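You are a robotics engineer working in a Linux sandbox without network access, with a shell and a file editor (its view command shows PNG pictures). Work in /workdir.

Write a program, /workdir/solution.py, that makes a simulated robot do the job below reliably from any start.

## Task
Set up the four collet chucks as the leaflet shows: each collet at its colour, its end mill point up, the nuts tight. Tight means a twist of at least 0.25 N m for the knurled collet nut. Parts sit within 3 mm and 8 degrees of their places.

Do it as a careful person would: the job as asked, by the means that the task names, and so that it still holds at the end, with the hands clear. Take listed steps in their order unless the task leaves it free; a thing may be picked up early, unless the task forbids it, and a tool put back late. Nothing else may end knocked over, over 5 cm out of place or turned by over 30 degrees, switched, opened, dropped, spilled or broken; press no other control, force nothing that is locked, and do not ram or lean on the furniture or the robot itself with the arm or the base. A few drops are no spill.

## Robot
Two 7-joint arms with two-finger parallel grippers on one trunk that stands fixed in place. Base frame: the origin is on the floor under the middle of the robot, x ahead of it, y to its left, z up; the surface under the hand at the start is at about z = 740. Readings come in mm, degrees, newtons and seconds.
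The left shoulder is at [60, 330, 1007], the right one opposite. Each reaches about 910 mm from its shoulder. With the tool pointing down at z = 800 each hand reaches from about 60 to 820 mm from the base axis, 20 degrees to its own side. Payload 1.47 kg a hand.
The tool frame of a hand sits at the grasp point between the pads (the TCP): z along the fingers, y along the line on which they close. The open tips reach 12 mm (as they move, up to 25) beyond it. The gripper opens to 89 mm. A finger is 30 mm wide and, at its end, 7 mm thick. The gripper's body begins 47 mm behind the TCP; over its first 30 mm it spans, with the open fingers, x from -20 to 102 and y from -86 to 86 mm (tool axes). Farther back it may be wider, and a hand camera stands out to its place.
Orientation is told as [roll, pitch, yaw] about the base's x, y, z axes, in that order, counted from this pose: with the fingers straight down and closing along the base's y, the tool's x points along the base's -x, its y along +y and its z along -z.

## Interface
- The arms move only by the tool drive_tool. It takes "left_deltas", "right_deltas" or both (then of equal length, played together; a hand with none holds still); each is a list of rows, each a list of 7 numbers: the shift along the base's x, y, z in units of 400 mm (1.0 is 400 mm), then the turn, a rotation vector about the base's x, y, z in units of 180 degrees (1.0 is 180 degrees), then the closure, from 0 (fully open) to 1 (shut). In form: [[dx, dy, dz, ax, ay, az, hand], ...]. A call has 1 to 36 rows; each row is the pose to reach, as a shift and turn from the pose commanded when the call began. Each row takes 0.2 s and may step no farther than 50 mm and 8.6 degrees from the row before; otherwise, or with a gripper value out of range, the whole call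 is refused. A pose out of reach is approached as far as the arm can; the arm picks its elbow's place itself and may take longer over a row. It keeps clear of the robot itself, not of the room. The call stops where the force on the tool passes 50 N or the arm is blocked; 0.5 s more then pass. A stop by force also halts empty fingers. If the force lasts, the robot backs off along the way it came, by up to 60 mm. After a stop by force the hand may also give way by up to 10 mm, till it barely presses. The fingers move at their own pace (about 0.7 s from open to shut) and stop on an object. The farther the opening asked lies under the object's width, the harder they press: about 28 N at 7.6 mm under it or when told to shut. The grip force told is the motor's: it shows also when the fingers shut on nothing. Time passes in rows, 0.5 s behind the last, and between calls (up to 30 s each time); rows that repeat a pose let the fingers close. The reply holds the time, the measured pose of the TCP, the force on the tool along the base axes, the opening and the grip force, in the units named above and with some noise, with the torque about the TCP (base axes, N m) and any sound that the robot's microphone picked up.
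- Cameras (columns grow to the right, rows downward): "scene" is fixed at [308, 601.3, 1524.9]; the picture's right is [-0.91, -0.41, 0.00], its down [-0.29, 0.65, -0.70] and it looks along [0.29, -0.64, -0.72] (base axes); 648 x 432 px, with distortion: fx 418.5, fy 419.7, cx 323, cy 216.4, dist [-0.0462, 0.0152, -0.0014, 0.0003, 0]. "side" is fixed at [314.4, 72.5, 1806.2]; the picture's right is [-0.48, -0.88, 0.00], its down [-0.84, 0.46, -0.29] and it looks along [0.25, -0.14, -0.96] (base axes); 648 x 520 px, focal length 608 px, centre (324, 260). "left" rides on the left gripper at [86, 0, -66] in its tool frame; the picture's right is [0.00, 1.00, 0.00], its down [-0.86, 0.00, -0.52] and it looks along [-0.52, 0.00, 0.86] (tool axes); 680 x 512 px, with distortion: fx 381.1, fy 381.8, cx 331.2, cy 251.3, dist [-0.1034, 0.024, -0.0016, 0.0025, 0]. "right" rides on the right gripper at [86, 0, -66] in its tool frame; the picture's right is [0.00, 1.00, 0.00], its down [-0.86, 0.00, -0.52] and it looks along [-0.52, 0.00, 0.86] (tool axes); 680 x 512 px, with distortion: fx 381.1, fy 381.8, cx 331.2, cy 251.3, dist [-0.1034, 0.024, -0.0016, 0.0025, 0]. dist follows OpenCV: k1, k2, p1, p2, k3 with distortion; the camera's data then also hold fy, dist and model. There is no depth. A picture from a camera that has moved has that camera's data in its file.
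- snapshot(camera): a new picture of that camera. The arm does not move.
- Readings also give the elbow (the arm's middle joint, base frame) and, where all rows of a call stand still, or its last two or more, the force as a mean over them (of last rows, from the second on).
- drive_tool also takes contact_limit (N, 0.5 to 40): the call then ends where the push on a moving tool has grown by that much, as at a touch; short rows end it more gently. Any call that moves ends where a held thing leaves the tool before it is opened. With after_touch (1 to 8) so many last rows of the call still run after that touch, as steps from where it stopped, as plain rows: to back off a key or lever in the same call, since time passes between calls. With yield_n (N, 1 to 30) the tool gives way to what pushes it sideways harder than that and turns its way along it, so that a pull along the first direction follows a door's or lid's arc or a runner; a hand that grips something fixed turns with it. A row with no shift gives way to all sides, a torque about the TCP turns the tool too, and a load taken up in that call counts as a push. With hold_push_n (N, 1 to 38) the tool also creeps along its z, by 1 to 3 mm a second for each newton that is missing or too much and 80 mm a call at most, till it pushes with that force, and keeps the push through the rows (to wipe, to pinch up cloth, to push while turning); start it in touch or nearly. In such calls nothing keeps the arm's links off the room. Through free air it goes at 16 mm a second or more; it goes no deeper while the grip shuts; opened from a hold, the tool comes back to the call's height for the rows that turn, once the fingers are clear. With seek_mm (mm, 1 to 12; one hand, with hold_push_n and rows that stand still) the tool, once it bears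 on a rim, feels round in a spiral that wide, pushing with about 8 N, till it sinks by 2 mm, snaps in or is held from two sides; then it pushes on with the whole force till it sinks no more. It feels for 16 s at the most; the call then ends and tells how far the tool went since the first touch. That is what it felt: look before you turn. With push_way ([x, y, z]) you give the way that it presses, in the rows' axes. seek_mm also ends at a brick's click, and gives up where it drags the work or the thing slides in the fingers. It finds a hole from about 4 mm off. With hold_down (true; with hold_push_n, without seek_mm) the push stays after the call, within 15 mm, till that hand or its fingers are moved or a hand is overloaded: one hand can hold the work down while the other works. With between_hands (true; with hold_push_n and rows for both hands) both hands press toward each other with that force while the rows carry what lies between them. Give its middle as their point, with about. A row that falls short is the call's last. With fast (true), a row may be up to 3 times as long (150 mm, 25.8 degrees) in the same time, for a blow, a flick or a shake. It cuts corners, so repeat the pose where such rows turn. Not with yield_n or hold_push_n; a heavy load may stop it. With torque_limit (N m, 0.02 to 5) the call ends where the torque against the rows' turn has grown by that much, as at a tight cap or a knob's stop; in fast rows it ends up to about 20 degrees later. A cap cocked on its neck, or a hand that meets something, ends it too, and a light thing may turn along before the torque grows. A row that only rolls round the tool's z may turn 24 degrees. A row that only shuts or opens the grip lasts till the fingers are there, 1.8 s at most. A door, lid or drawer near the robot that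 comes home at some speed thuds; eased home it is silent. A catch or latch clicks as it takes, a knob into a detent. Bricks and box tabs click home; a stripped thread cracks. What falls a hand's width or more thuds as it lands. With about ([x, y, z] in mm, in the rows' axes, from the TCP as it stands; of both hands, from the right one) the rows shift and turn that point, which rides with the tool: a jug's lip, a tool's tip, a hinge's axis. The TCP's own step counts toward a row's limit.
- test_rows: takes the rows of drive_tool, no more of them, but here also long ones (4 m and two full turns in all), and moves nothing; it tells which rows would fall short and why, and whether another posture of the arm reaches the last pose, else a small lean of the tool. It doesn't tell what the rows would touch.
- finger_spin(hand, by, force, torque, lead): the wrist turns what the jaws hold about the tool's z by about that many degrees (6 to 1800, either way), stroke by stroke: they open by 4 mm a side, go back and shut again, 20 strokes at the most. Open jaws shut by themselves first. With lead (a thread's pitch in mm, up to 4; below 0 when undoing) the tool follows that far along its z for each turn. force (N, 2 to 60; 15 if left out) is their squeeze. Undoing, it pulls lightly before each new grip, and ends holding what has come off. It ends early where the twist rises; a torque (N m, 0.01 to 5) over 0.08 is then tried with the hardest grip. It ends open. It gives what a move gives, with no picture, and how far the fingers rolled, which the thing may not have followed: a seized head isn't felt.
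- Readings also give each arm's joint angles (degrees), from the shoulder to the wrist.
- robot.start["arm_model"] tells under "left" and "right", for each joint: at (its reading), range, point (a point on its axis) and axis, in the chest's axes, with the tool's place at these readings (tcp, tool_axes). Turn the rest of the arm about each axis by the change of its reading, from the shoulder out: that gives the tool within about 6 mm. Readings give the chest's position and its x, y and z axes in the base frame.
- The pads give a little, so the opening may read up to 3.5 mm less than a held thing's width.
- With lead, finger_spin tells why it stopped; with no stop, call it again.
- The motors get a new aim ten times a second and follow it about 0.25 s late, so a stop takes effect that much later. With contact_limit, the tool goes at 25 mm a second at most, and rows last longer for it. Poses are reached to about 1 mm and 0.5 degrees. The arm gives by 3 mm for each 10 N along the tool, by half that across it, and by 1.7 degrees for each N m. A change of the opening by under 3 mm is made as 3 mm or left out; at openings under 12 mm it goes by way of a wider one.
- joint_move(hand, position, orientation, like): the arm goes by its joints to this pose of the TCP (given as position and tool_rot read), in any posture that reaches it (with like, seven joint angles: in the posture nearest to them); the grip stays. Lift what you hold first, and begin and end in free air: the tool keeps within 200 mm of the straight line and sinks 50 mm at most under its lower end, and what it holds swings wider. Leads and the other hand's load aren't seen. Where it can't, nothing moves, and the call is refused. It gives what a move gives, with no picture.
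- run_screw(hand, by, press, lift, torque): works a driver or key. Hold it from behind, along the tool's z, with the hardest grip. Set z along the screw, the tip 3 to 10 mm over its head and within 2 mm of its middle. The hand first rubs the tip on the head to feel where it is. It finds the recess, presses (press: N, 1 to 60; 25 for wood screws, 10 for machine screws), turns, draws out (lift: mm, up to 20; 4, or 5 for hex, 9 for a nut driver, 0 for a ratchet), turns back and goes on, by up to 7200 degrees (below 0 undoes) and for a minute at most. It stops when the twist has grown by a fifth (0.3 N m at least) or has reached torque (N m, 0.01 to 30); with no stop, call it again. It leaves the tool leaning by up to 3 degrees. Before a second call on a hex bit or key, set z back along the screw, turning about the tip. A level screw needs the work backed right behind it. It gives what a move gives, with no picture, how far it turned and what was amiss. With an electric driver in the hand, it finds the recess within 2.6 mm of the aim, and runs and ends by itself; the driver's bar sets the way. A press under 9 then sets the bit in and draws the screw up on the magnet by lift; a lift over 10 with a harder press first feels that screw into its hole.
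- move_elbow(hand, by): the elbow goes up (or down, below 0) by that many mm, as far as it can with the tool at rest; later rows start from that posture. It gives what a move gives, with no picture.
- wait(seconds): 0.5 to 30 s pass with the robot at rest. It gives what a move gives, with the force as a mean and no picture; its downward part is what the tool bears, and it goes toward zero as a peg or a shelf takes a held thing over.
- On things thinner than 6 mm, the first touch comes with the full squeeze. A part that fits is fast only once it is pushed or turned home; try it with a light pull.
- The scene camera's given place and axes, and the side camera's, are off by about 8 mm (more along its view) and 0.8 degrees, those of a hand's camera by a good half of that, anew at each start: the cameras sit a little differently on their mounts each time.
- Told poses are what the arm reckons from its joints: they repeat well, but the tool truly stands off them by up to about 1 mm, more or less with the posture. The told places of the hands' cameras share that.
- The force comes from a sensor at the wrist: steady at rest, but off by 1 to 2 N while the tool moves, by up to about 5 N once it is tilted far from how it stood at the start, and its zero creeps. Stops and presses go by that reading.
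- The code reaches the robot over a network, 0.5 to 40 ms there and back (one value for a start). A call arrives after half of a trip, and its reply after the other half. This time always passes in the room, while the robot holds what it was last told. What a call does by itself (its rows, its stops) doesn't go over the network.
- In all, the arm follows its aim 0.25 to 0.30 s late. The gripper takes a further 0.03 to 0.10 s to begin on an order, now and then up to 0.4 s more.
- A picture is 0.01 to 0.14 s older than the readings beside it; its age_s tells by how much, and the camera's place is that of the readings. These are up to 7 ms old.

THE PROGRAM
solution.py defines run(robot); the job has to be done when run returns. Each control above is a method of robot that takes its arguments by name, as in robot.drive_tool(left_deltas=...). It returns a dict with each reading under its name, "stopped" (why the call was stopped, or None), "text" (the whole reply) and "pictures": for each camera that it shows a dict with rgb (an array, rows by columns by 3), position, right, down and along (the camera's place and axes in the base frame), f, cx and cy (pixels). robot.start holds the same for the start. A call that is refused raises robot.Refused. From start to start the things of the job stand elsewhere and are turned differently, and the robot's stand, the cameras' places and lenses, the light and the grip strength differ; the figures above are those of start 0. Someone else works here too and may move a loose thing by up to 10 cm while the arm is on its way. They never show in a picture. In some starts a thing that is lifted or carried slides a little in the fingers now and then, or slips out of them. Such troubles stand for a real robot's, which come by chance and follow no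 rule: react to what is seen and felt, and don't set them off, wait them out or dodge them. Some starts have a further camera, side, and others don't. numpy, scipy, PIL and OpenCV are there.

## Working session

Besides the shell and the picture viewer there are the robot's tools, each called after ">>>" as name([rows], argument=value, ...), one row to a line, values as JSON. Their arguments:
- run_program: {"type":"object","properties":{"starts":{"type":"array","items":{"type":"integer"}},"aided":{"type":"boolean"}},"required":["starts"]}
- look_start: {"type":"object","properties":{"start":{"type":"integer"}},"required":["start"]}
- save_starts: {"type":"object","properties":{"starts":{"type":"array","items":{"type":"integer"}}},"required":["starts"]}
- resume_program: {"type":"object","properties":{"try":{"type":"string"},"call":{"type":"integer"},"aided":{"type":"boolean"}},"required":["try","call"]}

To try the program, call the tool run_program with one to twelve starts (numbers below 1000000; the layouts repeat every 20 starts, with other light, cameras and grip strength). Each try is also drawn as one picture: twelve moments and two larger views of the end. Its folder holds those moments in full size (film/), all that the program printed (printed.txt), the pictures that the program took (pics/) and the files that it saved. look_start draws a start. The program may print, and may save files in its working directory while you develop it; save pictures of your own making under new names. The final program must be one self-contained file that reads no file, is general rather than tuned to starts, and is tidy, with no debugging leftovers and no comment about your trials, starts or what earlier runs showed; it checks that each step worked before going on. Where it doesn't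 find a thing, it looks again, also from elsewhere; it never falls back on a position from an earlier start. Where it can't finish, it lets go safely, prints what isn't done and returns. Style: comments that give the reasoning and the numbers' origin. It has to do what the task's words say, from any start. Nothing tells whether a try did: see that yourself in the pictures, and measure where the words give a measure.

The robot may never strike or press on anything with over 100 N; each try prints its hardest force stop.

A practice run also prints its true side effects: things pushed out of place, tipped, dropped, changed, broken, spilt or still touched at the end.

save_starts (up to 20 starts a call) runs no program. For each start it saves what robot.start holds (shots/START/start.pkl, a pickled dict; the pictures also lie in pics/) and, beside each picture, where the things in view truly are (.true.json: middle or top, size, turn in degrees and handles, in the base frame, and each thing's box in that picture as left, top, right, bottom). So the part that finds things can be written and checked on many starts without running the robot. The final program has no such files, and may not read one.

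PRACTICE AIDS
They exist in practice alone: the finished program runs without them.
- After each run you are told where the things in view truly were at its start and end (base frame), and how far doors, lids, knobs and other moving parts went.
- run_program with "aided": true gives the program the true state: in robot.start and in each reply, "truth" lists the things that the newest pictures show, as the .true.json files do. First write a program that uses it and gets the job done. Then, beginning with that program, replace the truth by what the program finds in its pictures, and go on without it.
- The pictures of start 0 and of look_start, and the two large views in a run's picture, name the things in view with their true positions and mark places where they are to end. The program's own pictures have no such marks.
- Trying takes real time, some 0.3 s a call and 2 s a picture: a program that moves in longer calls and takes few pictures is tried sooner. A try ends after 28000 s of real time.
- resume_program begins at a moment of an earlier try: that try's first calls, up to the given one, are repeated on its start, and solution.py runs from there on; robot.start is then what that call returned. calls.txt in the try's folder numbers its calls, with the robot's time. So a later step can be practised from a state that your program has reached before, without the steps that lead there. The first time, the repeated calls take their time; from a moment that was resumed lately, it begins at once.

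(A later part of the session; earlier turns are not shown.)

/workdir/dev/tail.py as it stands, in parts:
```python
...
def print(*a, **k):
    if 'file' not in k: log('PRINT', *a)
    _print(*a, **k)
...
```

```bash
cd /workdir && sed -n 1,270p src/h*
```

```text
# ---------------------------------------------------------------- the job

TIGHT = 0.5   # N m, twice what the task asks
THREAD_PITCH = 1.5
# The push (N) at which a part counts as touching; the sensor errs by up to 2 N on the move.
TOUCH = {"chuck": 6.0, "collet": 4.0, "mill": 3.0, "nut": 4.0}


class Job:
    def __init__(self, robot):
        self.robot, self.bench = robot, Bench()
        self.arms = [Arm(robot, "left"), Arm(robot, "right")]
        self.parked, self.tight = set(), set()
        self.calibrated, self.block_home = False, None
        self.misses = []    # stances in which a grasp has failed, so that the next try differs
        self.stale = True   # whether the bench has to be looked over before the next step

    # ------------------------------------------------------------ getting about

    def go(self, arm, stance, opening=None):
        """Bring the hand to where it comes in for a stance, with the other arm out of the way."""
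        for other in self.arms:
            if other is not arm and other not in self.parked:
                self.park(other)
        self.travel(arm, stance, opening)

    def travel(self, arm, stance, opening=None):
        self.parked.discard(arm)
        for refusals in range(8):
            start, postures, end = Room(self.bench).route(arm, stance, refusals)
            try:
                if np.linalg.norm(start.above - arm.p) > 5:
                    arm.move(start.above)
                for q in postures:
                    arm.swing(q)
            except (self.robot.Refused, OutOfReach):   # the robot keeps the arms far apart
                others = list(arm.postures(stance.above, stance.R))
                if refusals and others:
                    stance = stance._replace(q=others[refusals % len(others)])
                continue
            if np.linalg.norm(end.above - stance.above) > 5 or opening not in (None, arm.opening):
                arm.move(stance.above, stance.R, opening)
            return
        raise Trouble(f"the robot refuses every way for the {arm.side} arm")

    def park(self, arm):
        places = [arm.rest + inward * arm.sense * LEFT for inward in (0, 50, 100)]
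        stance = Room(self.bench).best_stance(arm, [Stance(0, p, tool_axes(180), p) for p in places])
        if not stance:
            raise Trouble(f"the {arm.side} arm has no room to wait")
        self.travel(arm, stance)
        self.parked.add(arm)

    def shoot(self, arm):
        picture = self.robot.snapshot(camera=arm.side)["pictures"][arm.side]
        return View(picture, arm.mount, hand_boxes(round(arm.width))[2] @ arm.R.T + arm.p)

    def look(self, arm, sights):
        """Views of (target, distance, side, slant) sights; a side counts from the direction away from the shoulder."""
        views = []
        for target, distance, side, slant in sights:
            stance = Room(self.bench).lookout(arm, target, distance, bearing(target - arm.shoulder) + side, slant)
            if stance:
                self.go(arm, stance, None if arm.grasp else FULL_OPENING)
                views.append(self.shoot(arm))
        return views

    def nearest_arm(self, point):
        return min(self.arms, key=lambda arm: np.linalg.norm(arm.shoulder - point))

    # ------------------------------------------------------------ finding things

    def sweep(self, slant=0):
        """Views of the whole bench from 320 mm, each arm taking its own half."""
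        places = ((450, 50), (640, 60), (650, 240), (650, 420), (600, 540), (450, 420), (450, 230))
        return [view for arm in sorted(self.arms, key=lambda arm: arm in self.parked)
                for view in self.look(arm, [(np.array([x, -arm.sense * y, TABLE]), 320, 0, slant) for x, y in places])]

    def calibrate(self, views):
        """Find how the cameras sit on their mounts, from these views and from more of the block, taken from five sides."""
        bench, views = self.bench, list(views)
        for arm in sorted(self.arms, key=lambda arm: arm in self.parked):
            offset = bench.fixtures["block"].place([0, 0, 0]) - arm.shoulder
            target = at_height(arm.shoulder + offset * min(1, 620 / np.linalg.norm(flat(offset))), FIXTURES["block"][2])
            views += self.look(arm, [(target, distance, side, slant) for distance, side, slant in
                                     ((230, -120, 26), (230, -60, 0), (260, 0, 30), (230, 60, 0), (230, 120, 26))])
        bench.veil(views)
        if calibrate(list(bench.fixtures.values()), [arm.mount for arm in self.arms], views) < 0.5:   # 0.7 to 0.9 is usual
            for arm in self.arms:
                arm.mount[:] = 0
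            raise Trouble("the cameras don't agree on the block, the tray and the rack")
        bench.measure(views)
        self.calibrated = True

    def survey(self, slant=0):
        """Look over the whole bench, and find the fixtures and the loose parts."""
        bench, views = self.bench, self.sweep(slant)
        for name in FIXTURES:
            bench.locate(name, views)
        if not bench.mat.any():
            bench.measure(views)
        if "block" not in bench.fixtures:
            raise Trouble("the setting block isn't in view")
        if not self.calibrated:
            self.calibrate(views)
        if "tray" in bench.fixtures and sum(part.shape.kind == "mill" for part in bench.fitted()) < 4:
            # From straight above, a standing end mill is a mere dot.
            middle = bench.fixtures["tray"].place([0, 0, 15])
            views += self.look(self.nearest_arm(middle), [(middle, 230, side, 30) for side in (-70, 70, 180)])
        bench.take_stock(views)

    def inspect(self, part):
        """Find out from three sides how a stray part lies, and whether it is there at all."""
        bench, spot = self.bench, part.middle()
        views = self.look(self.nearest_arm(spot), [(spot, 190, side, 28) for side in (-110, 0, 110)])
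        bench.parts.remove(part)
        known = list(bench.parts)
        bench.take_stock(views, near=spot)
        found = [new for new in bench.parts if new not in known and new.score > 0.42]
        for new in found:
            new.sure = True
        bench.parts = known + found
        if not any(new.name == part.name for new in found):
            bench.ghosts.append(part)

    # ------------------------------------------------------------ the block

    def bring_block(self):
        """Draw the block nearer if a socket is beyond both arms. It slides in the jaws on the way, so this may take a few goes."""
        block = self.bench.fixtures["block"]
        if self.block_home is None:
            self.block_home = block.pose
        for _ in range(5):
            if stretch(block, block.pose, self.arms) < COMFORT:
                return
            room = Room(self.bench)
            holds = ((goal, [(stance.cost + (arm in self.parked), arm, stance) for arm in self.arms
                             for stance in [room.block_hold(arm, goal)] if stance])
                     for goal in room.block_goals(self.arms, self.block_home)[:6])
            goal, choices = next(((goal, choices) for goal, choices in holds if choices), (None, None))
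            if not choices:
                return
            self.drag(*min(choices, key=lambda choice: choice[0])[1:], goal)
            block = self.bench.fixtures["block"]

    def drag(self, arm, stance, goal):
        block = self.bench.fixtures["block"]
        self.go(arm, stance, FULL_OPENING)
        self.check(block, [self.shoot(arm)])
        arm.move(stance.p + 45 * UP)
        self.close_on(arm, stance.p, 2 * block.width)
        start = arm.p
        held = block.local(start)
        length = np.linalg.norm(block.place(held, goal) - start) + 2 * abs(goal[2] - block.pose[2])
        arm.drive(dragged(block, arm.aim_p, arm.aim_R, goal, 2 + int(length / 6)))
        # The arm gives under the drag, so it is asked for the rest once more, and then relaxed before it lets go.
        arm.drive(arm.line(arm.aim_p + flat(block.place(held, goal) - arm.p), step=6))
        arm.drive(arm.line(arm.p, arm.R))
        block.pose = goal
        arm.move(opening=FULL_OPENING)
        arm.move(arm.aim_p + 90 * UP)
        if self.bench.locate("block", self.look(arm, [(block.place([0, 0, 0]), 250, side, 20) for side in (-100, 100)])) < 0.5:
            raise Trouble("the block isn't seen after the drag")

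    def check(self, fixture, views, others=()):
        """Make sure that a fixture still stands where it did, as far as the views can tell."""
        self.bench.veil(views, others)
        if not self.bench.unmoved(fixture, views):
            raise Trouble(f"the {fixture.name} isn't where it was")

    # ------------------------------------------------------------ taking a part

    def plan(self, part, socket):
        """The best arm, stance and grasp to take a part: such that it can be fitted to the socket,
        or, with no socket given, such that it can be set down on the bench in a better way."""
        room, best, endings = Room(self.bench, part), None, {}

        def ending(arm, grasp):
            key = (arm, *np.round(grasp.foot / 3), *np.round(10 * grasp.axis), grasp.opening)
            if key not in endings:
                endings[key] = room.best_stance(arm, room.set_downs(arm, grasp) if socket is None else room.fittings(grasp, socket))
            return endings[key]

        def repeats(stance):
            return sum(np.linalg.norm(stance.p - miss.p) < 12 and np.linalg.norm(turn_between(stance.R, miss.R)) < 25 for miss in self.misses)

        # Fingers along the axis hold best, and the camera sees more from the head's side.
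        if socket is None:
            families = [(0.02 * abs(lean) + 2 * (lean < 0), side_holds(part, lean)) for lean in range(-165, 181, 15)] + [(10, end_holds(part))]
        elif part.name == "chuck" and self.stands_in(part, socket):   # only an upright hand can turn it onto its keys
            families = [(0, side_holds(part, 0))]
        else:
            families = [(0.12 * abs(lean) + 2 * (lean < 0), side_holds(part, lean)) for lean in range(-90, 91, 15)]
        for penalty, holds in sorted(families, key=lambda family: family[0]):
            if best and penalty > best[0]:
                break
            options = room.grasps(part, holds)
            grasps = {id(stance.p): grasp for stance, grasp in options}
            stances = [stance._replace(cost=stance.cost + 12 * repeats(stance)) for stance, _ in options]
            for arm in self.arms:
                stance = room.best_stance(arm, stances, lambda stance, _: ending(arm, grasps[id(stance.p)]))
                if stance:
                    grasp = grasps[id(stance.p)]
                    cost = penalty + stance.cost + ending(arm, grasp).cost
                    if not best or cost < best[0]:
                        best = (cost, arm, stance, grasp)
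        return best and best[1:]

    def close_on(self, arm, p, width, grounded=False):
        """Come down to p and shut the jaws on something of this width; grounded, with the tips just off the bench."""
        came_from, lunge = arm.aim_p, (tip_reach(width) - tip_reach(arm.opening)) * grounded   # the tips advance as the jaws shut
        touched = arm.feel(p - (4 + lunge) * grounded * UP, 3.5)
        if arm.p[2] + lunge > p[2] + 4:
            arm.move(came_from)
            raise Trouble(f"the {arm.side} hand met something on its way in")
        if touched or grounded:
            arm.move(arm.p + (lunge + 0.6) * UP)
        arm.grip(0)
        # The pads give a little, but the end mills differ by only 2 mm.
        found, (under, over) = arm.width, (0.9, 0.9) if width < 15 else (3.5, 1.5)
        if not width - under < found < width + over:
            arm.grip(min(max(width, found) + 12, FULL_OPENING))
            arm.move(came_from)
            raise Misfit(f"the {arm.side} hand found {found:.1f} mm in place of {width:.1f}")

    def last_look(self, arm, part):
        """Someone may have moved the part, and the arm's small errors show from here."""
        bench, view, holder = self.bench, self.shoot(arm), self.bench.holder(part)
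        if holder:
            self.check(holder, [view])
        eye = view.pose()[0]
        bench.veil([view], [other for other in bench.parts if other.socket is None
                            and np.linalg.norm(other.middle() - eye) < np.linalg.norm(part.middle() - eye)])
        # One view shows a short part's place on its support; of others, only where they are across the view.
        squat = abs(part.axis[2]) > 0.99 and part.shape.kind != "mill"
        if np.mean(view.shows(part.surface())) > 0.4 and bench.slide(part, [view], 4.5, [AHEAD, LEFT] if squat else [unit(flat(arm.R[:, 1]))]) < 0.24:
            raise Trouble(f"the {part.name} isn't where it was")

    def take(self, arm, stance, grasp):
        bench, part = self.bench, grasp.part
        planned, holder = part.foot, bench.holder(part)
        self.misses.append(stance)   # till the jaws have shut on the part
        self.go(arm, stance, grasp.opening)
        self.last_look(arm, part)
        shift = part.foot - planned
        arm.move(stance.above + shift, stance.R)
        try:
            self.close_on(arm, stance.p + shift, grasp.width, Room(bench).hand_floor_gap(stance.p, stance.R, grasp.width) < 2)
        except Misfit:
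            bench.ghosts.append(part)
            raise
        self.misses.pop()
        grasp.note(part, arm.p, arm.R)
        bench.parts.remove(part)
        arm.grasp = grasp
        out = bench.way_out(part)
        if out.any():
            arm.move(arm.aim_p + out + 2 * UP, step=8)
        arm.move(arm.aim_p + (30 + (HOLE_DEPTH.get((holder.name, part.shape.kind), 0) if holder else 0)) * UP, step=12)
        if abs(arm.width - grasp.width) > 4:
            arm.grasp = None
            raise Trouble(f"the {part.name} didn't stay in the {arm.side} hand")

    def check_hold(self, arm, view):
        """A chuck is heavy enough to swing between the pads. One view is no finer than the grasp's own record,
        so that stands unless the picture clearly speaks against it."""
        view.hide_behind([])
        part = arm.load()
        across, closing, pads = arm.R[:, 0], arm.R[:, 1], arm.pads()
```

```bash
cd /workdir && sed -n 271,530p src/h*
```

```text
        moves = np.array(list(itertools.product((0, -3, 3), (0, -2, -4, -6, -9, -12, 3), range(-24, 25, 3))), float)
        tilts = np.array([turn(closing * angle) for angle in moves[:, 2]])
        feet, axes = pads + moves[:, :2] @ [across, UP] + tilts @ (part.foot - pads), tilts @ part.axis
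        best = np.argmax(part.shape.rate([view], feet, axes, 2.0) - np.abs(moves) @ [0.01, 0.004, 0.003])
        slid = part.moved(feet[best], axes[best])
        slid.fit([view], (3, 2, 1.5), np.array([[*across / 4, 0, 0, 0], [*UP, 0, 0, 0], [0, 0, 0, *closing]]), pads)
        before, after = part.shape.rate([view], np.array([part.foot, slid.foot]), np.array([part.axis, slid.axis]), 1.0)
        if after > before + 0.1:
            arm.grasp.note(slid, arm.p, arm.R)

    def let_go(self, arm):
        """Open the jaws round a part that rests on something, and draw the hand up. Gives the part."""
        part = arm.load()
        opening, arm.grasp = arm.grasp.opening, None
        arm.grip(opening)
        arm.move(arm.aim_p + 50 * UP)
        return part

    def set_down(self, arm):
        """Leave what the hand holds on a free spot of the bench."""
        room = Room(self.bench)
        stance = room.best_stance(arm, room.set_downs(arm, arm.grasp))
        if not stance:
            raise Trouble(f"there is no place to set the {arm.grasp.part.name} down")
        self.go(arm, stance)
        arm.feel(stance.p - 12 * UP, TOUCH[arm.grasp.part.shape.kind])
        self.bench.parts.append(self.let_go(arm))

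    # ------------------------------------------------------------ fitting a part

    def proud(self, arm):
        """How far the held part stands over its seat."""
        return arm.load().foot[2] - SEATS[arm.grasp.part.shape.kind]

    def lower(self, arm, socket, stance, seek):
        """Line the held part up over its socket and lower it. If it meets a rim, it feels round this far (mm) for the hole.
        True if it went in."""
        bench, block, kind = self.bench, self.bench.fixtures["block"], arm.grasp.part.shape.kind
        view = self.shoot(arm)
        if kind == "chuck":
            self.check_hold(arm, view)
        self.check(block, [view], [arm.load()])
        p, R = arm.grasp.pose(bench.seat(kind, socket), UP, stance.R[:, 1])
        above = p + stance.above - stance.p
        arm.move(above, R)
        arm.feel(p - 3 * UP, TOUCH[kind])
        touch = self.proud(arm)
        if touch > SLACK[kind] + 1:
            arm.seek(seek)
        if kind == "mill" and SLACK[kind] + 1 < self.proud(arm) < touch - 3:
            self.straighten(arm, bench.seat(kind, socket))
            arm.seek(2)
        # A nut that is round the collet can't get away, whereas one that is drawn up askew takes the chuck with it.
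        enough = 15 if kind == "nut" else SLACK[kind] + 1
        if -8 < self.proud(arm) < enough and np.linalg.norm(flat(arm.load().foot - bench.seat(kind, socket))) < seek + 2:
            return True
        arm.move(at_height(arm.aim_p, above[2]))
        return False

    def straighten(self, arm, seat):
        """An end mill that has swung between the pads binds once its foot is in the bore.
        The bore's place tells how far it has swung, and the hand turns about the foot to make up for that."""
        mill = arm.load()
        foot, held = at_height(seat, mill.foot[2]), mill.at((arm.pads() - mill.foot) @ mill.axis)
        arm.grasp.note(mill.moved(foot, held - foot), arm.p, arm.R)
        arm.drive(arm.line(*arm.grasp.pose(arm.load().foot, UP, arm.R[:, 1]), angle=1.5))

    def find_keys(self, arm):
        """A chuck that rests on the keys is turned under a light push till its slots drop over them."""
        sense = -np.sign(arm.q[6] or 1) * np.sign(arm.forward(arm.q)[3][6, 2])   # the way the wrist has most room
        for _ in range(2):
            arm.drive(arm.line(R=turn(UP * sense * 93) @ arm.aim_R, angle=2.6), hold_push_n=5, torque_limit=0.25)
            if self.proud(arm) < 4:
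                break
        # Ease off the key's flank, so that it can sink all the way.
        arm.drive(arm.line(R=turn(UP * sense * -2) @ arm.aim_R, angle=0.7) + [(arm.aim_p, turn(UP * sense * -2) @ arm.aim_R)] * 3, hold_push_n=6)

    def height_seen(self, arm, part, socket, expected=None):
        """How far over its seat the part is seen to stand in the socket; None if it isn't there.
        Two slanting views decide, unless the view from where the hand is bears out an expected height."""
        bench, block, kind = self.bench, self.bench.fixtures["block"], part.shape.kind
        across = block.pose[2] + 90 - bearing(block.socket(socket) - arm.shoulder)
        sights = [(bench.seat(kind, socket) + 0.8 * part.shape.length * UP, 190, across + side, 45) for side in (0, 180)]
        for closely in (False, True)[expected is None:]:
            views = self.look(arm, sights) if closely else [self.shoot(arm)]
            if not views:
                return None
            part.foot, part.axis = bench.seat(kind, socket), UP
            self.check(block, views, [part])
            bench.veil(views, but=part)
            part.foot = bench.seat(kind, socket) + 4.5 * UP
            mark = bench.slide(part, views, 7.5, [UP])
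            height = part.foot[2] - SEATS[kind]
            if closely or mark > 0.27 and abs(height - expected) < 2:
                return height if mark > 0.2 else None

    def confirm(self, arm, part, socket, expected=None):
        """Count a part as fitted if it is seen on its seat. One that stands proud is left to be taken and put in once more."""
        kind, height = part.shape.kind, self.height_seen(arm, part, socket, expected)
        if height is None:
            self.bench.ghosts.append(part)
            raise Trouble(f"the {kind} isn't seen in the {COLOURS[socket]} socket")
        part.sure = True
        if height < UNTURNED[kind][0] + 3:
            part.socket, part.foot = socket, self.bench.seat(kind, socket)

    def put_in(self, arm, socket):
        bench, room, kind = self.bench, Room(self.bench), arm.grasp.part.shape.kind
        stance = room.best_stance(arm, room.fittings(arm.grasp, socket))
        if not stance:
            raise Trouble(f"the {arm.side} arm can't bring the {kind} to its socket")
        self.go(arm, stance)
        if not any(self.lower(arm, socket, stance, seek) for seek in (4, 7, 7)):
            raise Trouble(f"the {kind} doesn't go into the {COLOURS[socket]} socket")
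        if kind == "chuck" and arm.grasp.lean() < 8 and self.proud(arm) > 2:
            self.find_keys(arm)
        # The other parts drop home by themselves, but a chuck does only where it was felt to.
        expected = None if kind == "chuck" and (arm.grasp.lean() > 8 or abs(self.proud(arm)) > 1.5) else UNTURNED[kind][0]
        bench.parts.append(self.let_go(arm))
        self.confirm(arm, bench.parts[-1], socket, expected)

    def turn_nut(self, arm, stance, nut, **options):
        """One call of finger_spin on a fitted nut. Its strokes wind the wrist up and grow short, so each call begins from the stance."""
        block, width = self.bench.fixtures["block"], nut.shape.holds[0].width
        self.go(arm, stance, width + 16)
        self.check(block, [self.shoot(arm)])
        arm.move(at_height(nut.foot, stance.above[2]), stance.R)
        self.close_on(arm, at_height(nut.foot, stance.p[2]), width)
        outcome = arm.spin(**options)
        arm.grip(width + 16)
        arm.move(arm.aim_p + 50 * UP)
        return outcome

    def tighten(self, socket):
        """Run a nut down its thread until the wrist feels the twist."""
        bench = self.bench
        nut = next(part for part in bench.fitted(socket) if part.name == "nut")
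        hold, room = nut.shape.holds[0], Room(bench, nut)
        p = bench.seat("nut", socket) + (NUT_ON_THREAD + hold.lowest + tip_reach(hold.width)) * UP
        stances = [Stance(0, p, tool_axes(yaw), p + 45 * UP) for yaw in range(0, 360, 15)]
        choices = [(stance.cost + 3 * (arm in self.parked), arm, stance) for arm in self.arms
                   for stance in [room.best_stance(arm, stances, lambda _, q: -120 < arm.sense * q[6] < -50)] if stance]
        if not choices:
            raise Trouble(f"no arm reaches the {COLOURS[socket]} nut")
        _, arm, stance = min(choices, key=lambda choice: choice[0])
        turned = 0.0
        for _ in range(5):   # a call gives about 1100 degrees, as does the thread, which doesn't always catch at once
            rolled, twist = self.turn_nut(arm, stance, nut, by=1800, force=25, torque=TIGHT, lead=THREAD_PITCH)
            turned += rolled
            if twist is not None:
                break
        height = self.height_seen(arm, nut, socket, 0.0)
        nut.foot = bench.seat("nut", socket)
        # The pictures tell its height only to 2 mm, so a twist that comes after most of the thread's length counts as well.
        if height is not None and height < 2 or twist and turned > 0.8 * 360 * NUT_ON_THREAD / THREAD_PITCH:
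            if not twist or twist < 0.7 * TIGHT:
                raise Trouble(f"the {COLOURS[socket]} nut is down, but not tight")
            self.tight.add(socket)
            return
        if twist:   # tight before it was down, so it is crossed and has to come off again
            self.turn_nut(arm, stance, nut, by=-1400, force=40, lead=-THREAD_PITCH)
        nut.socket, nut.foot = None, nut.foot + NUT_ON_THREAD * UP
        raise Trouble(f"the {COLOURS[socket]} nut didn't come down its thread")

    # ------------------------------------------------------------ the steps

    def stands_in(self, part, socket):
        return part.axis[2] > 0.9 and np.linalg.norm(part.foot - self.bench.seat(part.shape.kind, socket)) < 15

    def advance(self, kind, socket):
        """Take one step toward having a part of this kind fitted in the socket."""
        bench, name = self.bench, part_name(kind, socket)
        if len(bench.fitted(socket)) == len(KINDS):
            self.tighten(socket)
            return
        loose = [part for part in bench.parts if part.socket is None]
        # Whatever is in the socket or on it comes first, then those that are easy to take.
        loose = [part for part in loose if bench.blocks(part, kind, socket)] or [part for part in loose if part.name == name]
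        if not loose:
            raise Trouble(f"no {name} is in view")
        loose.sort(key=lambda part: (not part.sure, -part.axis[2]))
        for part in loose:
            if not part.sure:
                if part.name == name and self.stands_in(part, socket):
                    self.confirm(self.nearest_arm(part.foot), part, socket)
                else:
                    self.inspect(part)
                return
            plan = part.name == name and self.plan(part, socket)
            if plan:
                self.take(*plan)
                self.put_in(plan[0], socket)
                return
        for part in loose:
            plan = self.plan(part, None)
            if plan:
                self.take(*plan)
                self.set_down(plan[0])
                return
        raise Trouble(f"no hand gets at the {loose[0].name}")

    def regroup(self, slant):
        """Start afresh from what can be seen, with empty hands."""
        for arm in self.arms:
            if arm.grasp:
                self.set_down(arm)
            elif not self.bench.fixtures:   # an arm may start out with its elbow right at a wall
                away = Room(self.bench).off_the_wall(arm)
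                if np.any(away != arm.q):
                    arm.swing(away)
        self.survey(slant)
        self.bring_block()

    def due(self, socket):
        """The kind of part whose step is next at a socket; None once its nut is tight."""
        return None if socket in self.tight else KINDS[min(len(self.bench.fitted(socket)), len(KINDS) - 1)]

    def work_on(self, kind, socket):
        """Carry one of the leaflet's steps through, looking afresh after every mishap."""
        mishaps = 0
        for _ in range(16):
            if self.due(socket) != kind or mishaps > 3:
                return
            try:
                if self.stale:
                    self.regroup(slant=25 * (mishaps // 2))
                    self.stale = False
                self.advance(kind, socket)
            except (Trouble, self.robot.Refused) as trouble:
                print(f"{kind} for the {COLOURS[socket]} socket: {trouble}; looking again")
                mishaps, self.stale = mishaps + 1, True

    def withdraw(self):
        """Leave the bench with empty hands."""
        for arm in self.arms:
            try:
                if arm.grasp:
                    self.set_down(arm)
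                if arm not in self.parked:
                    self.park(arm)
            except (Trouble, self.robot.Refused) as trouble:
                print(f"while withdrawing: {trouble}")

    def run(self):
        # A step that had to be put off gets further turns, as the parts that were in its way go to their places.
        for kind in 2 * KINDS:
            for socket in 2 * tuple(range(4)):
                self.work_on(kind, socket)
        self.withdraw()
        for socket in range(4):
            print(f"The {COLOURS[socket]} chuck is " + (f"NOT DONE, from its {self.due(socket)} on." if self.due(socket) else "set up."))


def run(robot):
    Job(robot).run()
```

```bash
cd /workdir && ls runs/022_start141 | head -8; cat dev/lg.sh dev/at.sh; for r in runs/022_*; do echo $r; grep -h "finger_spin" $r/log.txt $r/*/log.txt 2>/dev/null | sed -E 's/\{[^}]*\}//; s/\[[^]]*\] F \[[^]]*\] M \[[^]]*\]//' | cut -c1-200; done
```

```text
bench.pk
calls.txt
film
film.png
log.txt
pics
printed.txt
solution.py
#!/bin/bash
# lg.sh RUN START FROM TO [width]: log lines by call number
awk -v a=$3 -v b=$4 '$1>=a && $1<=b' /workdir/runs/$1_start$2/log.txt | grep -v "ODD\|unmoved = True\|posture off\|park \|locate =\|advance \|= True\| take \|bring_block\|put_in\|survey" | sed 's/stopped.*changed by as much.*/touch/; s/; the commanded pose.*//; s/ {.hand.*//; s/  */ /g; s/\[ /[/g; s/= None //; s/\. / /g; s/\.\]/]/g' | cut -d' ' -f2,4- | cut -c1-${5:-190}
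#!/bin/bash
# at.sh RUN START PATTERN NTH BEFORE AFTER [width]
n=$(grep "$3" /workdir/runs/$1_start$2/log.txt | sed -n "$4p" | awk '{print $1}'); /workdir/dev/lg.sh $1 $2 $((n-$5)) $((n+$6)) $7
runs/022_start141
1303 2095.8    finger_spin   w 62.4 None 1120.0 7 [  -7.   23.   34.  106.  -15.   55. -157.]
1311 2121.3    finger_spin   w 62.4 the twist at the wrist rose to the torque asked for 37.0 2 [ 17.  19.   6. 107.  -2.  54.  15.]
1469 2428.2    finger_spin   w 62.0 None 1146.0 9 [ 42.  43. -18.  72.  13.  67. 133.]
1477 2455.7    finger_spin   w 62.8 the twist at the wrist rose to the torque asked for 49.0 2 [35. 41. -8. 73.  6. 66. -9.]
runs/022_start145
1459 2262.4    finger_spin   w 62.9 None 1110.0 7 [ 43.  15.  -5. 115.   2.  50. 158.]
1467 2286.1    finger_spin   w 61.2 the twist at the wrist rose to the torque asked for 1.0 2 [ 34.  14.   4. 114.  -2.  52. -45.]
1493 2396.3    finger_spin   w 62.9 the twist at the wrist rose to the torque asked for 1126.0 8 [ 66.  28. -39. 102.  20.  57. 147.]
1587 2584.2    finger_spin   w 62.9 None 1140.0 7 [ 47.  34. -25.  89.  16.  60. 168.]
1596 2622.8    finger_spin   w 61.9 the twist at the wrist rose to the torque asked for 64.0 4 [34. 32. -9. 88.  5. 61.  8.]
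1632 2731.9    finger_spin   w 61.5 None 1120.0 7 [ 38.  46. -24.  69.  19.  69. 159.]
1640 2772.6    finger_spin   w 62.9 the twist at the wrist rose to the torque asked for 261.0 4 [28. 43. -8. 69.  5. 68. 28.]
runs/022_start146
1578 2466.5    finger_spin   w 62.0 the twist at the wrist rose to the torque asked for 1081.0 9 [  -4.   21.   24.  107.  -10.   54. -102.]
1735 2753.4    finger_spin   w 62.0 None 1140.0 7 [  -9.   38.   37.   86.  -24.   64. -161.]
1745 2833.3    finger_spin   w 62.9 the twist at the wrist rose to the torque asked for 454.0 8 [  0.  35.  25.  86. -16.  62. -90.]
1784 2973.7    finger_spin   w 62.9 the twist at the wrist rose to the torque asked for 1091.0 8 [   6.   51.   26.   60.  -21.   73. -126.]
runs/022_start148
 653 1041.7    finger_spin   w 61.1 the twist at the wrist rose to the torque asked for 1067.0 8 [ 14.   3.  13. 130.   0.  48. -88.]
 753 1237.9    finger_spin   w 62.7 None 1130.0 7 [ 59.  46. -21.  67.  15.  69. 164.]
 761 1275.3    finger_spin   w 61.7 the twist at the wrist rose to the torque asked for 87.0 4 [ 53.  46. -12.  65.   8.  70.  28.]
 797 1398.2    finger_spin   w 60.7 the twist at the wrist rose to the torque asked for 1127.0 8 [  -5.   23.   24.  104.  -10.   55. -103.]
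 835 1537.5    finger_spin   w 63.4 the twist at the wrist rose to the torque asked for 1112.0 9 [  -8.   35.   28.   87.  -18.   62. -123.]
runs/022_start149
 778 1228.4    finger_spin   w 62.4 None 1130.0 7 [  -2.   49.   32.   67.  -26.   71. -156.]
 787 1285.9    finger_spin   w 62.4 the twist at the wrist rose to the torque asked for 391.0 5 [  5.  46.  19.  67. -14.  69. -60.]
 926 1546.3    finger_spin   w 62.4 None 1130.0 7 [  -7.   39.   38.   85.  -26.   64. -165.]
 935 1574.2    finger_spin   w 61.9 the twist at the wrist rose to the torque asked for 41.0 2 [21. 33.  0. 86. -0. 61. 52.]
1281 2182.8    finger_spin   w 62.8 None 1130.0 7 [ 56.  28. -19.  96.  11.  57. 173.]
1290 2211.8    finger_spin   w 61.9 the twist at the wrist rose to the torque asked for 47.0 2 [ 35.  27.   6.  96.  -3.  58. -49.]
1301 2297.2    finger_spin   w 63.2 the twist at the wrist rose to the torque asked for 1071.0 8 [ 45.  42. -10.  72.   8.  67. 105.]
runs/022_start150
1144 1784.3    finger_spin   w 61.2 the twist at the wrist rose to the torque asked for 1058.0 9 [ 36.  13.   2. 116.  -1.  51. 130.]
1170 1906.7    finger_spin   w 61.2 None 1144.0 9 [ 45.  25. -12. 100.   6.  56. 137.]
1179 1935.1    finger_spin   w 62.7 the twist at the wrist rose to the torque asked for 37.0 2 [ 39.  24.  -5. 100.   3.  56.  -9.]
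1326 2201.8    finger_spin   w 62.7 the twist at the wrist rose to the torque asked for 1106.0 8 [ 42.  38. -13.  79.  10.  64. 116.]
1362 2337.2    finger_spin   w 62.5 the twist at the wrist rose to the torque asked for 1121.0 9 [  10.   51.   30.   62.  -23.   73. -136.]
runs/022_start153
 806 1254.3    finger_spin   w 63.2 the twist at the wrist rose to the torque asked for 1059.0 8 [ 34.  14.   2. 115.  -0.  51.  99.]
 832 1373.3    finger_spin   w 88.8 the twist at the wrist rose to the torque asked for 1121.0 8 [ 42.  26. -11.  99.   5.  57. 124.]
 866 1488.7    finger_spin   w 62.4 the twist at the wrist rose to the torque asked for 1095.0 8 [35. 39. -8. 78.  6. 64. 80.]
runs/022_start157
 875 1344.0    finger_spin   w 63.7 None 1110.0 7 [ 26.   5.   8. 127.  -0.  47. 154.]
 883 1386.0    finger_spin   w 61.1 the twist at the wrist rose to the torque asked for 212.0 4 [ 23.   5.  10. 126.  -1.  49.  16.]
 910 1491.2    finger_spin   w 62.4 None 1120.0 7 [ 44.  18. -10. 110.   3.  52. 164.]
 918 1558.5    finger_spin   w 63.4 it turns too hard, or the strokes slip, at about 0.44 N m 492.0 7 [ 40.  17.  -5. 111.   2.  53.  95.]
 953 1669.6    finger_spin   w 62.4 None 1140.0 7 [ 61.  32. -30.  92.  19.  60. 176.]
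 965 1748.1    finger_spin   w 62.4 None 960.0 6 [ 59.  33. -28.  90.  18.  61. 176.]
 974 1824.2    finger_spin   w 63.7 None 960.0 6 [ 60.  32. -29.  93.  17.  60. 175.]
 983 1897.2    finger_spin   w 62.4 None 708.0 6 [36. 29.  1. 92. -0. 59. 55.]
 992 1940.3    finger_spin   w 63.7 the twist at the wrist rose to the torque asked for 320.0 4 [ 53.  31. -20.  92.  11.  60. 120.]
1029 2054.8    finger_spin   w 62.1 None 1120.0 7 [ 51.  46. -21.  67.  17.  70. 160.]
1038 2131.7    finger_spin   w 63.4 None 940.0 6 [ 50.  46. -19.  66.  15.  70. 160.]
1047 2175.0    finger_spin   w 63.4 the twist at the wrist rose to the torque asked for 309.0 4 [ 48.  46. -18.  66.  14.  70.  97.]
```

```bash
cd /workdir && rm -rf runs/022_*/pics && du -sh runs && for r in runs/022_*; do echo "== $r"; grep -hE "DROP|PRINT|END" $(find $r -name log.txt) | cut -c1-170; done | head -150
```

```text
2.5G	runs
== runs/022_start141
 255  400.3    DROP <blue collet [ 648.8 -237.2  836.2] t0 s0.00>
 256  401.2  PRINT collet for the blue socket: dropped on purpose; looking again
 332  504.7    DROP <red mill [638.3  16.1 920.1] t1 s0.00>
 333  506.6  PRINT mill for the red socket: dropped on purpose; looking again
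 392  592.4  PRINT mill for the red socket: no red mill is in view; looking again
 445  666.2  PRINT mill for the red socket: no red mill is in view; looking again
 495  745.1  PRINT mill for the red socket: no hand gets at the red mill; looking again
 573  862.8    DROP <green mill [ 704.6 -244.9  887.2] t0 s0.00>
 574  864.5  PRINT mill for the green socket: dropped on purpose; looking again
 640  974.4    DROP <green mill [ 540.5 -104.6  840.7] t94 s0.00>
 641  975.4  PRINT mill for the green socket: dropped on purpose; looking again
 708 1071.2    DROP <green mill [384.1 -75.2 874.9] t73 s0.00>
 709 1072.2  PRINT mill for the green socket: dropped on purpose; looking again
 777 1183.1    DROP <green mill [577.9 112.4 952. ] t66 s0.00>
 778 1184.2  PRINT mill for the green socket: dropped on purpose; looking again
 852 1288.6  PRINT mill for the red socket: no red mill is in view; looking again
 907 1370.9  PRINT mill for the red socket: no hand gets at the red mill; looking again
 960 1454.4  PRINT mill for the red socket: no red mill is in view; looking again
1015 1542.9  PRINT mill for the red socket: no hand gets at the red mill; looking again
1070 1642.4  PRINT mill for the green socket: no hand gets at the green mill; looking again
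1127 1735.8  PRINT mill for the green socket: no hand gets at the green mill; looking again
1178 1825.7  PRINT mill for the green socket: no hand gets at the green mill; looking again
1229 1916.6  PRINT mill for the green socket: no hand gets at the green mill; looking again
1326 2142.1    DROP <nut [635.9 -50.4 950.6] t0 s0.00>
1327 2143.1  PRINT nut for the blue socket: dropped on purpose; looking again
1393 2237.1    DROP <nut [630.7 -43.8 963.2] t0 s0.00>
1394 2238.2  PRINT nut for the blue socket: dropped on purpose; looking again
1490 2471.6  PRINT mill for the green socket: no hand gets at the green mill; looking again
1548 2562.7  PRINT mill for the green socket: no hand gets at the green mill; looking again
1635 2726.1    DROP <green mill [ 596.    66.9 1010.1] t22 s0.00>
1636 2727.0  PRINT mill for the green socket: dropped on purpose; looking again
1690 2798.3  PRINT mill for the green socket: no hand gets at the green mill; looking again
1692 2810.6  PRINT The red chuck is NOT DONE, from its mill on.
1692 2810.6  PRINT The yellow chuck is set up.
1692 2810.6  PRINT The green chuck is NOT DONE, from its mill on.
1692 2810.6  PRINT The blue chuck is set up.
1692 2810.6  END real 3558 cpu 511 MB 347 pictures 528
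== runs/022_start145
 193  301.6  PRINT collet for the yellow socket: the yellow collet isn't where it was; looking again
 257  392.7    DROP <yellow collet [ 676.5 -248.2  896.7] t3 s0.00>
 258  393.6  PRINT collet for the yellow socket: dropped on purpose; looking again
 366  545.4    DROP <yellow collet [364.  135.6 790.6] t180 s0.00>
 367  546.3  PRINT collet for the yellow socket: dropped on purpose; looking again
 455  664.3    DROP <yellow collet [363.7 135.6 793.8] t180 s0.00>
 456  665.3  PRINT collet for the yellow socket: dropped on purpose; looking again
 526  756.0    DROP <blue collet [ 666.4 -341.8  848.4] t0 s0.00>
 527  756.9  PRINT collet for the blue socket: dropped on purpose; looking again
 672  975.4    DROP <red mill [560.4 -90.1 943.2] t0 s0.00>
 673  976.4  PRINT mill for the red socket: dropped on purpose; looking again
 764 1129.4    DROP <yellow mill [ 615.  -109.3  897. ] t0 s0.00>
 765 1130.4  PRINT mill for the yellow socket: dropped on purpose; looking again
 828 1220.2    DROP <yellow mill [487.5 -96.4 812.4] t48 s0.00>
 829 1221.5  PRINT mill for the yellow socket: dropped on purpose; looking again
 895 1320.1    DROP <yellow mill [ 474.7    3.3 1005.1] t17 s0.00>
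 896 1321.0  PRINT mill for the yellow socket: dropped on purpose; looking again
 966 1424.5    DROP <yellow mill [507.3 101.3 830.1] t90 s0.00>
 967 1425.5  PRINT mill for the yellow socket: dropped on purpose; looking again
1021 1502.6    DROP <green mill [ 644.9 -127.3  931.9] t0 s0.00>
1022 1504.3  PRINT mill for the green socket: dropped on purpose; looking again
1086 1624.1  PRINT mill for the green socket: the right hand found 0.0 mm in place of 10.0; looking again
1137 1704.9  PRINT mill for the green socket: no green mill is in view; looking again
1187 1794.3  PRINT mill for the green socket: no green mill is in view; looking again
1264 1916.7  PRINT mill for the yellow socket: the right hand found 9.5 mm in place of 8.0; looking again
1365 2072.0    DROP <green mill [ 346.6 -373.3  813.4] t90 s0.00>
1366 2074.0  PRINT mill for the green socket: dropped on purpose; looking again
1518 2430.9    DROP <nut [ 657.9 -290.8  871.7] t6 s0.00>
1519 2431.8  PRINT nut for the green socket: dropped on purpose; looking again
1646 2778.1  PRINT The red chuck is set up.
1646 2778.1  PRINT The yellow chuck is set up.
1646 2778.1  PRINT The green chuck is set up.
1646 2778.1  PRINT The blue chuck is set up.
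1646 2778.1  END real 3875 cpu 372 MB 352 pictures 474
== runs/022_start146
 228  373.1  PRINT chuck for the blue socket: the part slipped out of the left hand; looking again
 342  542.6    DROP <yellow collet [ 669.6 -213.   824. ] t6 s0.00>
 343  543.5  PRINT collet for the yellow socket: dropped on purpose; looking again
 453  707.4    DROP <green collet [682.1   2.6 860.8] t1 s0.00>
 454  708.3  PRINT collet for the green socket: dropped on purpose; looking again
 585  901.1    DROP <red mill [625.3  75.2 932.4] t1 s0.00>
 586  902.0  PRINT mill for the red socket: dropped on purpose; looking again
 643  979.6  PRINT mill for the red socket: no red mill is in view; looking again
 698 1064.8  PRINT mill for the red socket: no hand gets at the red mill; looking again
 747 1146.8  PRINT mill for the red socket: no red mill is in view; looking again
 803 1224.3    DROP <yellow mill [ 738.8 -100.1  830.3] t1 s0.00>
 804 1225.2  PRINT mill for the yellow socket: dropped on purpose; looking again
 861 1306.0    DROP <yellow mill [695.4   2.7 878.6] t2 s0.00>
 862 1307.0  PRINT mill for the yellow socket: dropped on purpose; looking again
 930 1415.9    DROP <yellow mill [566.6  28.  777.4] t93 s0.00>
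 931 1417.0  PRINT mill for the yellow socket: dropped on purpose; looking again
1023 1550.0    DROP <green mill [ 750.5 -292.6  877.9] t1 s0.00>
1024 1551.1  PRINT mill for the green socket: dropped on purpose; looking again
1137 1720.7    DROP <blue mill [ 748.7 -120.3  857.6] t1 s0.00>
1138 1721.8  PRINT mill for the blue socket: dropped on purpose; looking again
1202 1804.4  PRINT mill for the blue socket: no hand gets at the blue mill; looking again
1255 1888.1  PRINT mill for the blue socket: no hand gets at the blue mill; looking again
1347 2055.0  PRINT mill for the red socket: no red mill is in view; looking again
1401 2131.3  PRINT mill for the red socket: no red mill is in view; looking again
1453 2206.4  PRINT mill for the red socket: no red mill is in view; looking again
1504 2274.3  PRINT mill for the red socket: no hand gets at the red mill; looking again
1591 2494.2    DROP <nut [641.  120.9 955.1] t1 s0.00>
1592 2495.1  PRINT nut for the green socket: dropped on purpose; looking again
1660 2588.5    DROP <nut [ 568.3 -233.4  799.9] t0 s0.00>
1661 2590.2  PRINT nut for the green socket: dropped on purpose; looking again
1790 2982.0  PRINT The red chuck is NOT DONE, from its mill on.
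1790 2982.0  PRINT The yellow chuck is set up.
1790 2982.0  PRINT The green chuck is set up.
1790 2982.0  PRINT The blue chuck is set up.
1790 2982.0  END real 4038 cpu 400 MB 351 pictures 523
== runs/022_start148
 208  327.1    DROP <green collet [638.1  32.4 884.1] t1 s0.00>
 209  328.8  PRINT collet for the green socket: dropped on purpose; looking again
 274  423.4    DROP <green collet [613.8 153.9 915. ] t32 s0.00>
 275  424.3  PRINT collet for the green socket: dropped on purpose; looking again
 406  607.0    DROP <yellow mill [632.6  21.1 876.9] t0 s0.00>
 407  608.7  PRINT mill for the yellow socket: dropped on purpose; looking again
 544  815.0    DROP <blue mill [659.5 191.1 942.2] t0 s0.00>
 545  815.9  PRINT mill for the blue socket: dropped on purpose; looking again
 679 1082.9    DROP <nut [ 628.7 -136.7  818.6] t7 s0.00>
 680 1084.6  PRINT nut for the yellow socket: dropped on purpose; looking again
 841 1544.6  PRINT The red chuck is set up.
 841 1544.6  PRINT The yellow chuck is set up.
 841 1544.6  PRINT The green chuck is set up.
 841 1544.6  PRINT The blue chuck is set up.
 841 1544.6  END real 2462 cpu 119 MB 339 pictures 211
== runs/022_start149
 123  192.8    DROP <chuck [600.3 240.7 895.2] t0 s0.00>
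 124  193.7  PRINT chuck for the green socket: dropped on purpose; looking again
 189  284.2    DROP <chuck [508.  320.  879.7] t0 s0.00>
 190  285.1  PRINT chuck for the green socket: dropped on purpose; looking again
 442  686.1    DROP <blue collet [530.7  19.8 905.8] t0 s0.00>
 443  687.0  PRINT collet for the blue socket: dropped on purpose; looking again
 554  844.3    DROP <yellow mill [686.7 -28.4 867.4] t1 s0.00>
 555  845.3  PRINT mill for the yellow socket: dropped on purpose; looking again
 657 1000.9    DROP <green mill [592.   49.3 940.3] t0 s0.00>
 658 1001.8  PRINT mill for the green socket: dropped on purpose; looking again
 802 1316.2    DROP <nut [641.9  64.4 933.1] t3 s0.00>
 803 1317.2  PRINT nut for the yellow socket: dropped on purpose; looking again
 852 1381.5    DROP <nut [637.6   6.4 908.8] t0 s0.00>
 853 1383.2  PRINT nut for the yellow socket: dropped on purpose; looking again
 991 1682.3    DROP <nut [374.  141.4 960.7] t180 s0.00>
 992 1683.2  PRINT nut for the green socket: dropped on purpose; looking again
1061 1776.8    DROP <nut [364.  -30.2 895. ] t174 s0.00>
1062 1777.8  PRINT nut for the green socket: dropped on purpose; looking again
1129 1874.4    DROP <nut [411.6 -39.3 802.8] t110 s0.00>
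1130 1875.3  PRINT nut for the green socket: dropped on purpose; looking again
1307 2303.7  PRINT The red chuck is set up.
1307 2303.7  PRINT The yellow chuck is set up.
1307 2303.7  PRINT The green chuck is set up.
1307 2303.7  PRINT The blue chuck is set up.
```

```bash
cd /workdir && dev/lg.sh 022 157 850 1060 230; cat runs/022_start157/printed.txt | tail -20; ls runs/022_start157 | grep -v "^v[0-9]"
```

```text
850 height_seen = -1.69 mark 0.37 err[0.5 -0.6 -1.2] T0 
850 plan <nut [521.9 -228.8 767 ] t0 s0.84!> 0
850 = (right [c1.8 [521.9 -228.8 785.7] z[0 0 -10] q[12 11 0 126 0 42 54]] G(nut foot[0 0 29.7] ax[0 0 -57.3] o62)) cpu1.2
855 lastlook 0.57 [-0.1 0.1 0 ] err[0.8 -0.6 0 ] T0
858 close_on w41.6 off[-0.2 -0.2 -0.4] 
862 lower right 0 [c0.4 [445.5 -74.2 879.3] z[0 0 -10] q[34 0 0 122 0 58 75]] 4
865 drive_tool {'contact_limit': 4.0} [445.4, -74.5, 883.8] F [1.1, -0.2, -0.6] M [0.06, 0.16, 0.01] w 41.6 touch
867 let_go = <nut [445.4 -74.5 865.5] t0 s0.00> 
867 confirm right <nut [445.4 -74.5 865.5] t0 s0.00> 0 4.00
868 height_seen = 4.35 mark 0.48 err[-0.1 -0.6 0.3] T0 
868 tighten 0
874 close_on w41.9 off[-0.4 0.3 0.2] 
875 finger_spin {'by': 1800} [444.7, -74.5, 876.4] F [0.5, -0.4, -0.4] M [0.05, 0.11, 0.01] w 63.7 None 1110.0 7 [26 5 8 127 -0 47 154]
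882 close_on w40.6 off[0.2 0.4 -0.2] 
883 finger_spin {'by': 1800} [444.9, -74.2, 880.5] F [0.6, -0.4, -0.2] M [0.05, 0.12, 0.02] w 61.1 the twist at the wrist rose to the torque asked for 212.0 4 [23 5 10 126 -1 49 16]
886 height_seen = -0.50 mark 0.47 err[1.1 -0.4 -0.5] T0 
886 plan <nut [521.7 -296.8 767 ] t0 s0.80!> 1
886 = (right [c0.8 [521.7 -296.8 782.7] z[0 0 -10] q[4 10 0 129 0 41 1]] G(nut foot[0 0 26.7] ax[0 0 -57.3] o62)) 
890 lastlook 0.55 [-0.1 0.3 0 ] err[0.6 -0.5 0 ] T0
893 close_on w41.9 off[0.1 0.2 -0.1] 
896 lower right 1 [c0.2 [491.9 -22.3 876.6] z[0 0 -10] q[36 13 0 106 0 62 32]] 4
899 drive_tool {'contact_limit': 4.0} [492.3, -21.4, 883.9] F [0.5, 0.1, -0.6] M [-0.04, 0.09, 0.03] w 41.9 touch
900 drive_tool {'hold_push_n': 5, 'seek_mm': 4} [490.5, -23.7, 881.2] F [2.4, 1.5, -1.4] M [0.02, 0.08, 0.0] w 41.9 stopped in row 3 (right hand): it sank and bears again, or is held from two sides
902 let_go = <nut [490.6 -23.5 865.6] t1 s0.00> 
902 confirm right <nut [490.6 -23.5 865.6] t1 s0.00> 1 4.00
903 height_seen = 4.49 mark 0.45 err[0.9 -0.2 0.5] T0 
903 tighten 1
909 close_on w41.6 off[0.3 0.4 -0.6] 
910 finger_spin {'by': 1800} [492.4, -22.1, 875.4] F [0.8, -0.2, -0.4] M [0.02, 0.15, 0.0] w 62.4 None 1120.0 7 [44 18 -10 110 3 52 164]
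917 close_on w41.6 off[0 -0.2 -0.6] 
918 finger_spin {'by': 1800} [491.9, -22.4, 880.1] F [0.9, -0.2, -0.2] M [0.03, 0.14, 0.01] w 63.4 it turns too hard, or the strokes slip, at about 0.44 N m 492.0 7 [40 17 -5 111 2 53 95]
921 height_seen = 0.00 mark 0.45 err[1 -0.2 0 ] T0 
921 inspect <nut [456.8 -378.6 751 ] t0 s0.79>
929 take_stock <nut [508 -463.2 767.1] t7 s0.72> <nut [456.6 -378.7 751 ] t0 s0.76> | weakest 9.00 missing {} 
929 plan <nut [456.6 -378.7 751 ] t0 s0.76!> 2
929 = (right [c1.9 [456.6 -378.7 766.7] z[0 0 -10] q[-7 2 0 143 0 35 -10]] G(nut foot[0 0 26.7] ax[0 0 -57.3] o62)) 
932 lastlook 0.47 [0 0 0] err[0.7 -0.7 0 ] T0
935 close_on w40.6 off[-0.7 0.3 -0.2] 
940 lower right 2 [c0.3 [538.1 30 876.5] z[0 0 -10] q[37 26 0 85 0 69 34]] 4
943 drive_tool {'contact_limit': 4.0} [538.1, 29.7, 880.9] F [1.2, 0.1, -0.2] M [0.02, 0.12, 0.04] w 40.6 touch
945 let_go = <nut [538.7 29.8 865.4] t0 s0.00> 
945 confirm right <nut [538.7 29.8 865.4] t0 s0.00> 2 4.00
946 height_seen = 3.78 mark 0.45 err[0.5 -0.7 -0.2] T0 
946 tighten 2
952 close_on w41.3 off[0.1 0.3 -0.1] 
953 finger_spin {'by': 1800} [538.6, 28.9, 877.2] F [0.8, -0.5, -0.3] M [0.07, 0.14, 0.01] w 62.4 None 1140.0 7 [61 32 -30 92 19 60 176]
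964 close_on w41.6 off[0.3 -0.2 -0.2] 
965 finger_spin {'by': 1800} [538.8, 31.1, 879.3] F [0.6, -0.4, -0.6] M [0.06, 0.11, 0.0] w 62.4 None 960.0 6 [59 33 -28 90 18 61 176]
973 close_on w41.9 off[0.2 0 -0.7] 
974 finger_spin {'by': 1800} [537.1, 27.2, 879.5] F [0.6, -0.4, -0.5] M [0.05, 0.1, 0.0] w 63.7 None 960.0 6 [60 32 -29 93 17 60 175]
982 close_on w41.9 off[0.1 0.3 0.2] 
983 finger_spin {'by': 1800} [539.3, 29.7, 880.3] F [0.6, -0.6, -0.2] M [0.08, 0.11, 0.02] w 62.4 None 708.0 6 [36 29 1 92 -0 59 55]
991 close_on w41.9 off[0.2 0.3 -0.3] 
992 finger_spin {'by': 1800} [538.3, 29.8, 880.7] F [0.5, -0.5, -0.6] M [0.08, 0.1, 0.01] w 63.7 the twist at the wrist rose to the torque asked for 320.0 4 [53 31 -20 92 11 60 120]
995 height_seen = 0.09 mark 0.45 err[0.6 0.2 0.1] T0 
995 inspect <nut [508 -463.2 767.1] t7 s0.72>
1954.2 <nut [502.4 -467.4 761.4] t37 s0.77> | weakest 9.00 missing {} 
1954.2 <nut [502.4 -467.4 761.4] t37 s0.77!> 3
1954.2 (right [c2.3 [500.4 -472 781.9] z[-1 -1 -10] q[-15 11 0 128 -12 43 -74]] G(nut foot[15.6 0 27.3] ax[-40.5 -0 -40.5] o62)) cpu3.6
1960.9 0.56 [-0.3 0.1 0 ] err[58.1 -393.2 -99.6] T0
1966.2 w41.6 off[-0.1 0.6 -0.7] 
1972.4 right 3 [c3.5 [579.3 87.8 879.5] z[5 -5 -7] q[53 43 0 65 -46 81 -74]] 4
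1977.5 {'contact_limit': 4.0} [578.7, 87.7, 884.0] F [1.5, -0.1, -0.3] M [-0.03, 0.12, -0.01] w 41.6 touch
1979.4 = <nut [584.8 82.2 865.5] t0 s0.00> 
1979.4 right <nut [584.8 82.2 865.5] t0 s0.00> 3 4.00
1979.4 = 3.86 mark 0.41 err[47.4 52.3 3.9] T0 
1979.4 3
1988.3 w40.6 off[-0.4 -0.1 0.2] 
2054.8 {'by': 1800} [584.9, 80.9, 877.1] F [0.7, -0.5, -0.7] M [0.08, 0.13, 0.01] w 62.1 None 1120.0 7 [51 46 -21 67 17 70 160]
2068.1 w41.9 off[0.3 -0.1 0.1] 
2131.7 {'by': 1800} [585.4, 80.3, 880.4] F [0.8, -1.1, -0.6] M [0.16, 0.14, 0.01] w 63.4 None 940.0 6 [50 46 -19 66 15 70 160]
2144.6 w41.9 off[-0.5 0.4 0.5] 
2175.0 {'by': 1800} [585.2, 82.6, 880.2] F [0.3, -1.0, -0.7] M [0.15, 0.07, 0.0] w 63.4 the twist at the wrist rose to the torque asked for 309.0 4 [48 46 -18 66 14 70 97]
2176.9 = 0.58 mark 0.45 err[47.5 52 0.6] T0 
2181.5 The red chuck is set up.
2181.5 The yellow chuck is set up.
2181.5 The green chuck is set up.
2181.5 The blue chuck is set up.
2181.5 real 3812 cpu 150 MB 347 pictures 277
chuck for the blue socket: dropped on purpose; looking again
chuck for the blue socket: dropped on purpose; looking again
chuck for the blue socket: the part slipped out of the right hand; looking again
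collet for the red socket: dropped on purpose; looking again
collet for the yellow socket: dropped on purpose; looking again
collet for the blue socket: dropped on purpose; looking again
collet for the blue socket: dropped on purpose; looking again
collet for the blue socket: dropped on purpose; looking again
The red chuck is set up.
The yellow chuck is set up.
The green chuck is set up.
The blue chuck is set up.
bench.pk
calls.txt
film
film.png
log.txt
printed.txt
solution.py
start.pk
```

```bash
cd /workdir && grep -n "finger_spin" runs/022_start157/calls.txt | cut -c1-400; sed -n 950,956p runs/022_start157/calls.txt | cut -c1-300
```

```text
875:875 1344.0 s finger_spin
883:883 1386.0 s finger_spin
910:910 1491.2 s finger_spin
918:918 1558.5 s finger_spin
953:953 1669.6 s finger_spin
965:965 1748.1 s finger_spin
974:974 1824.2 s finger_spin
983:983 1897.2 s finger_spin
992:992 1940.3 s finger_spin
1029:1029 2054.8 s finger_spin
1038:1038 2131.7 s finger_spin
1047:1047 2175.0 s finger_spin
950 1598.2 s drive_tool
951 1600.7 s drive_tool
952 1602.4 s drive_tool
953 1669.6 s finger_spin
954 1670.5 s drive_tool
955 1671.5 s drive_tool
956 1674.2 s drive_tool
```

```bash
cd /workdir && cat > solution.py <<'EOF'
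def run(robot):
    for k in range(3):
        r = robot.finger_spin(hand="right", by=1800, force=60, torque=0.5, lead=1.5)
        print(r["text"][-900:])
        print('----')
EOF
```

```text
(no output)
```

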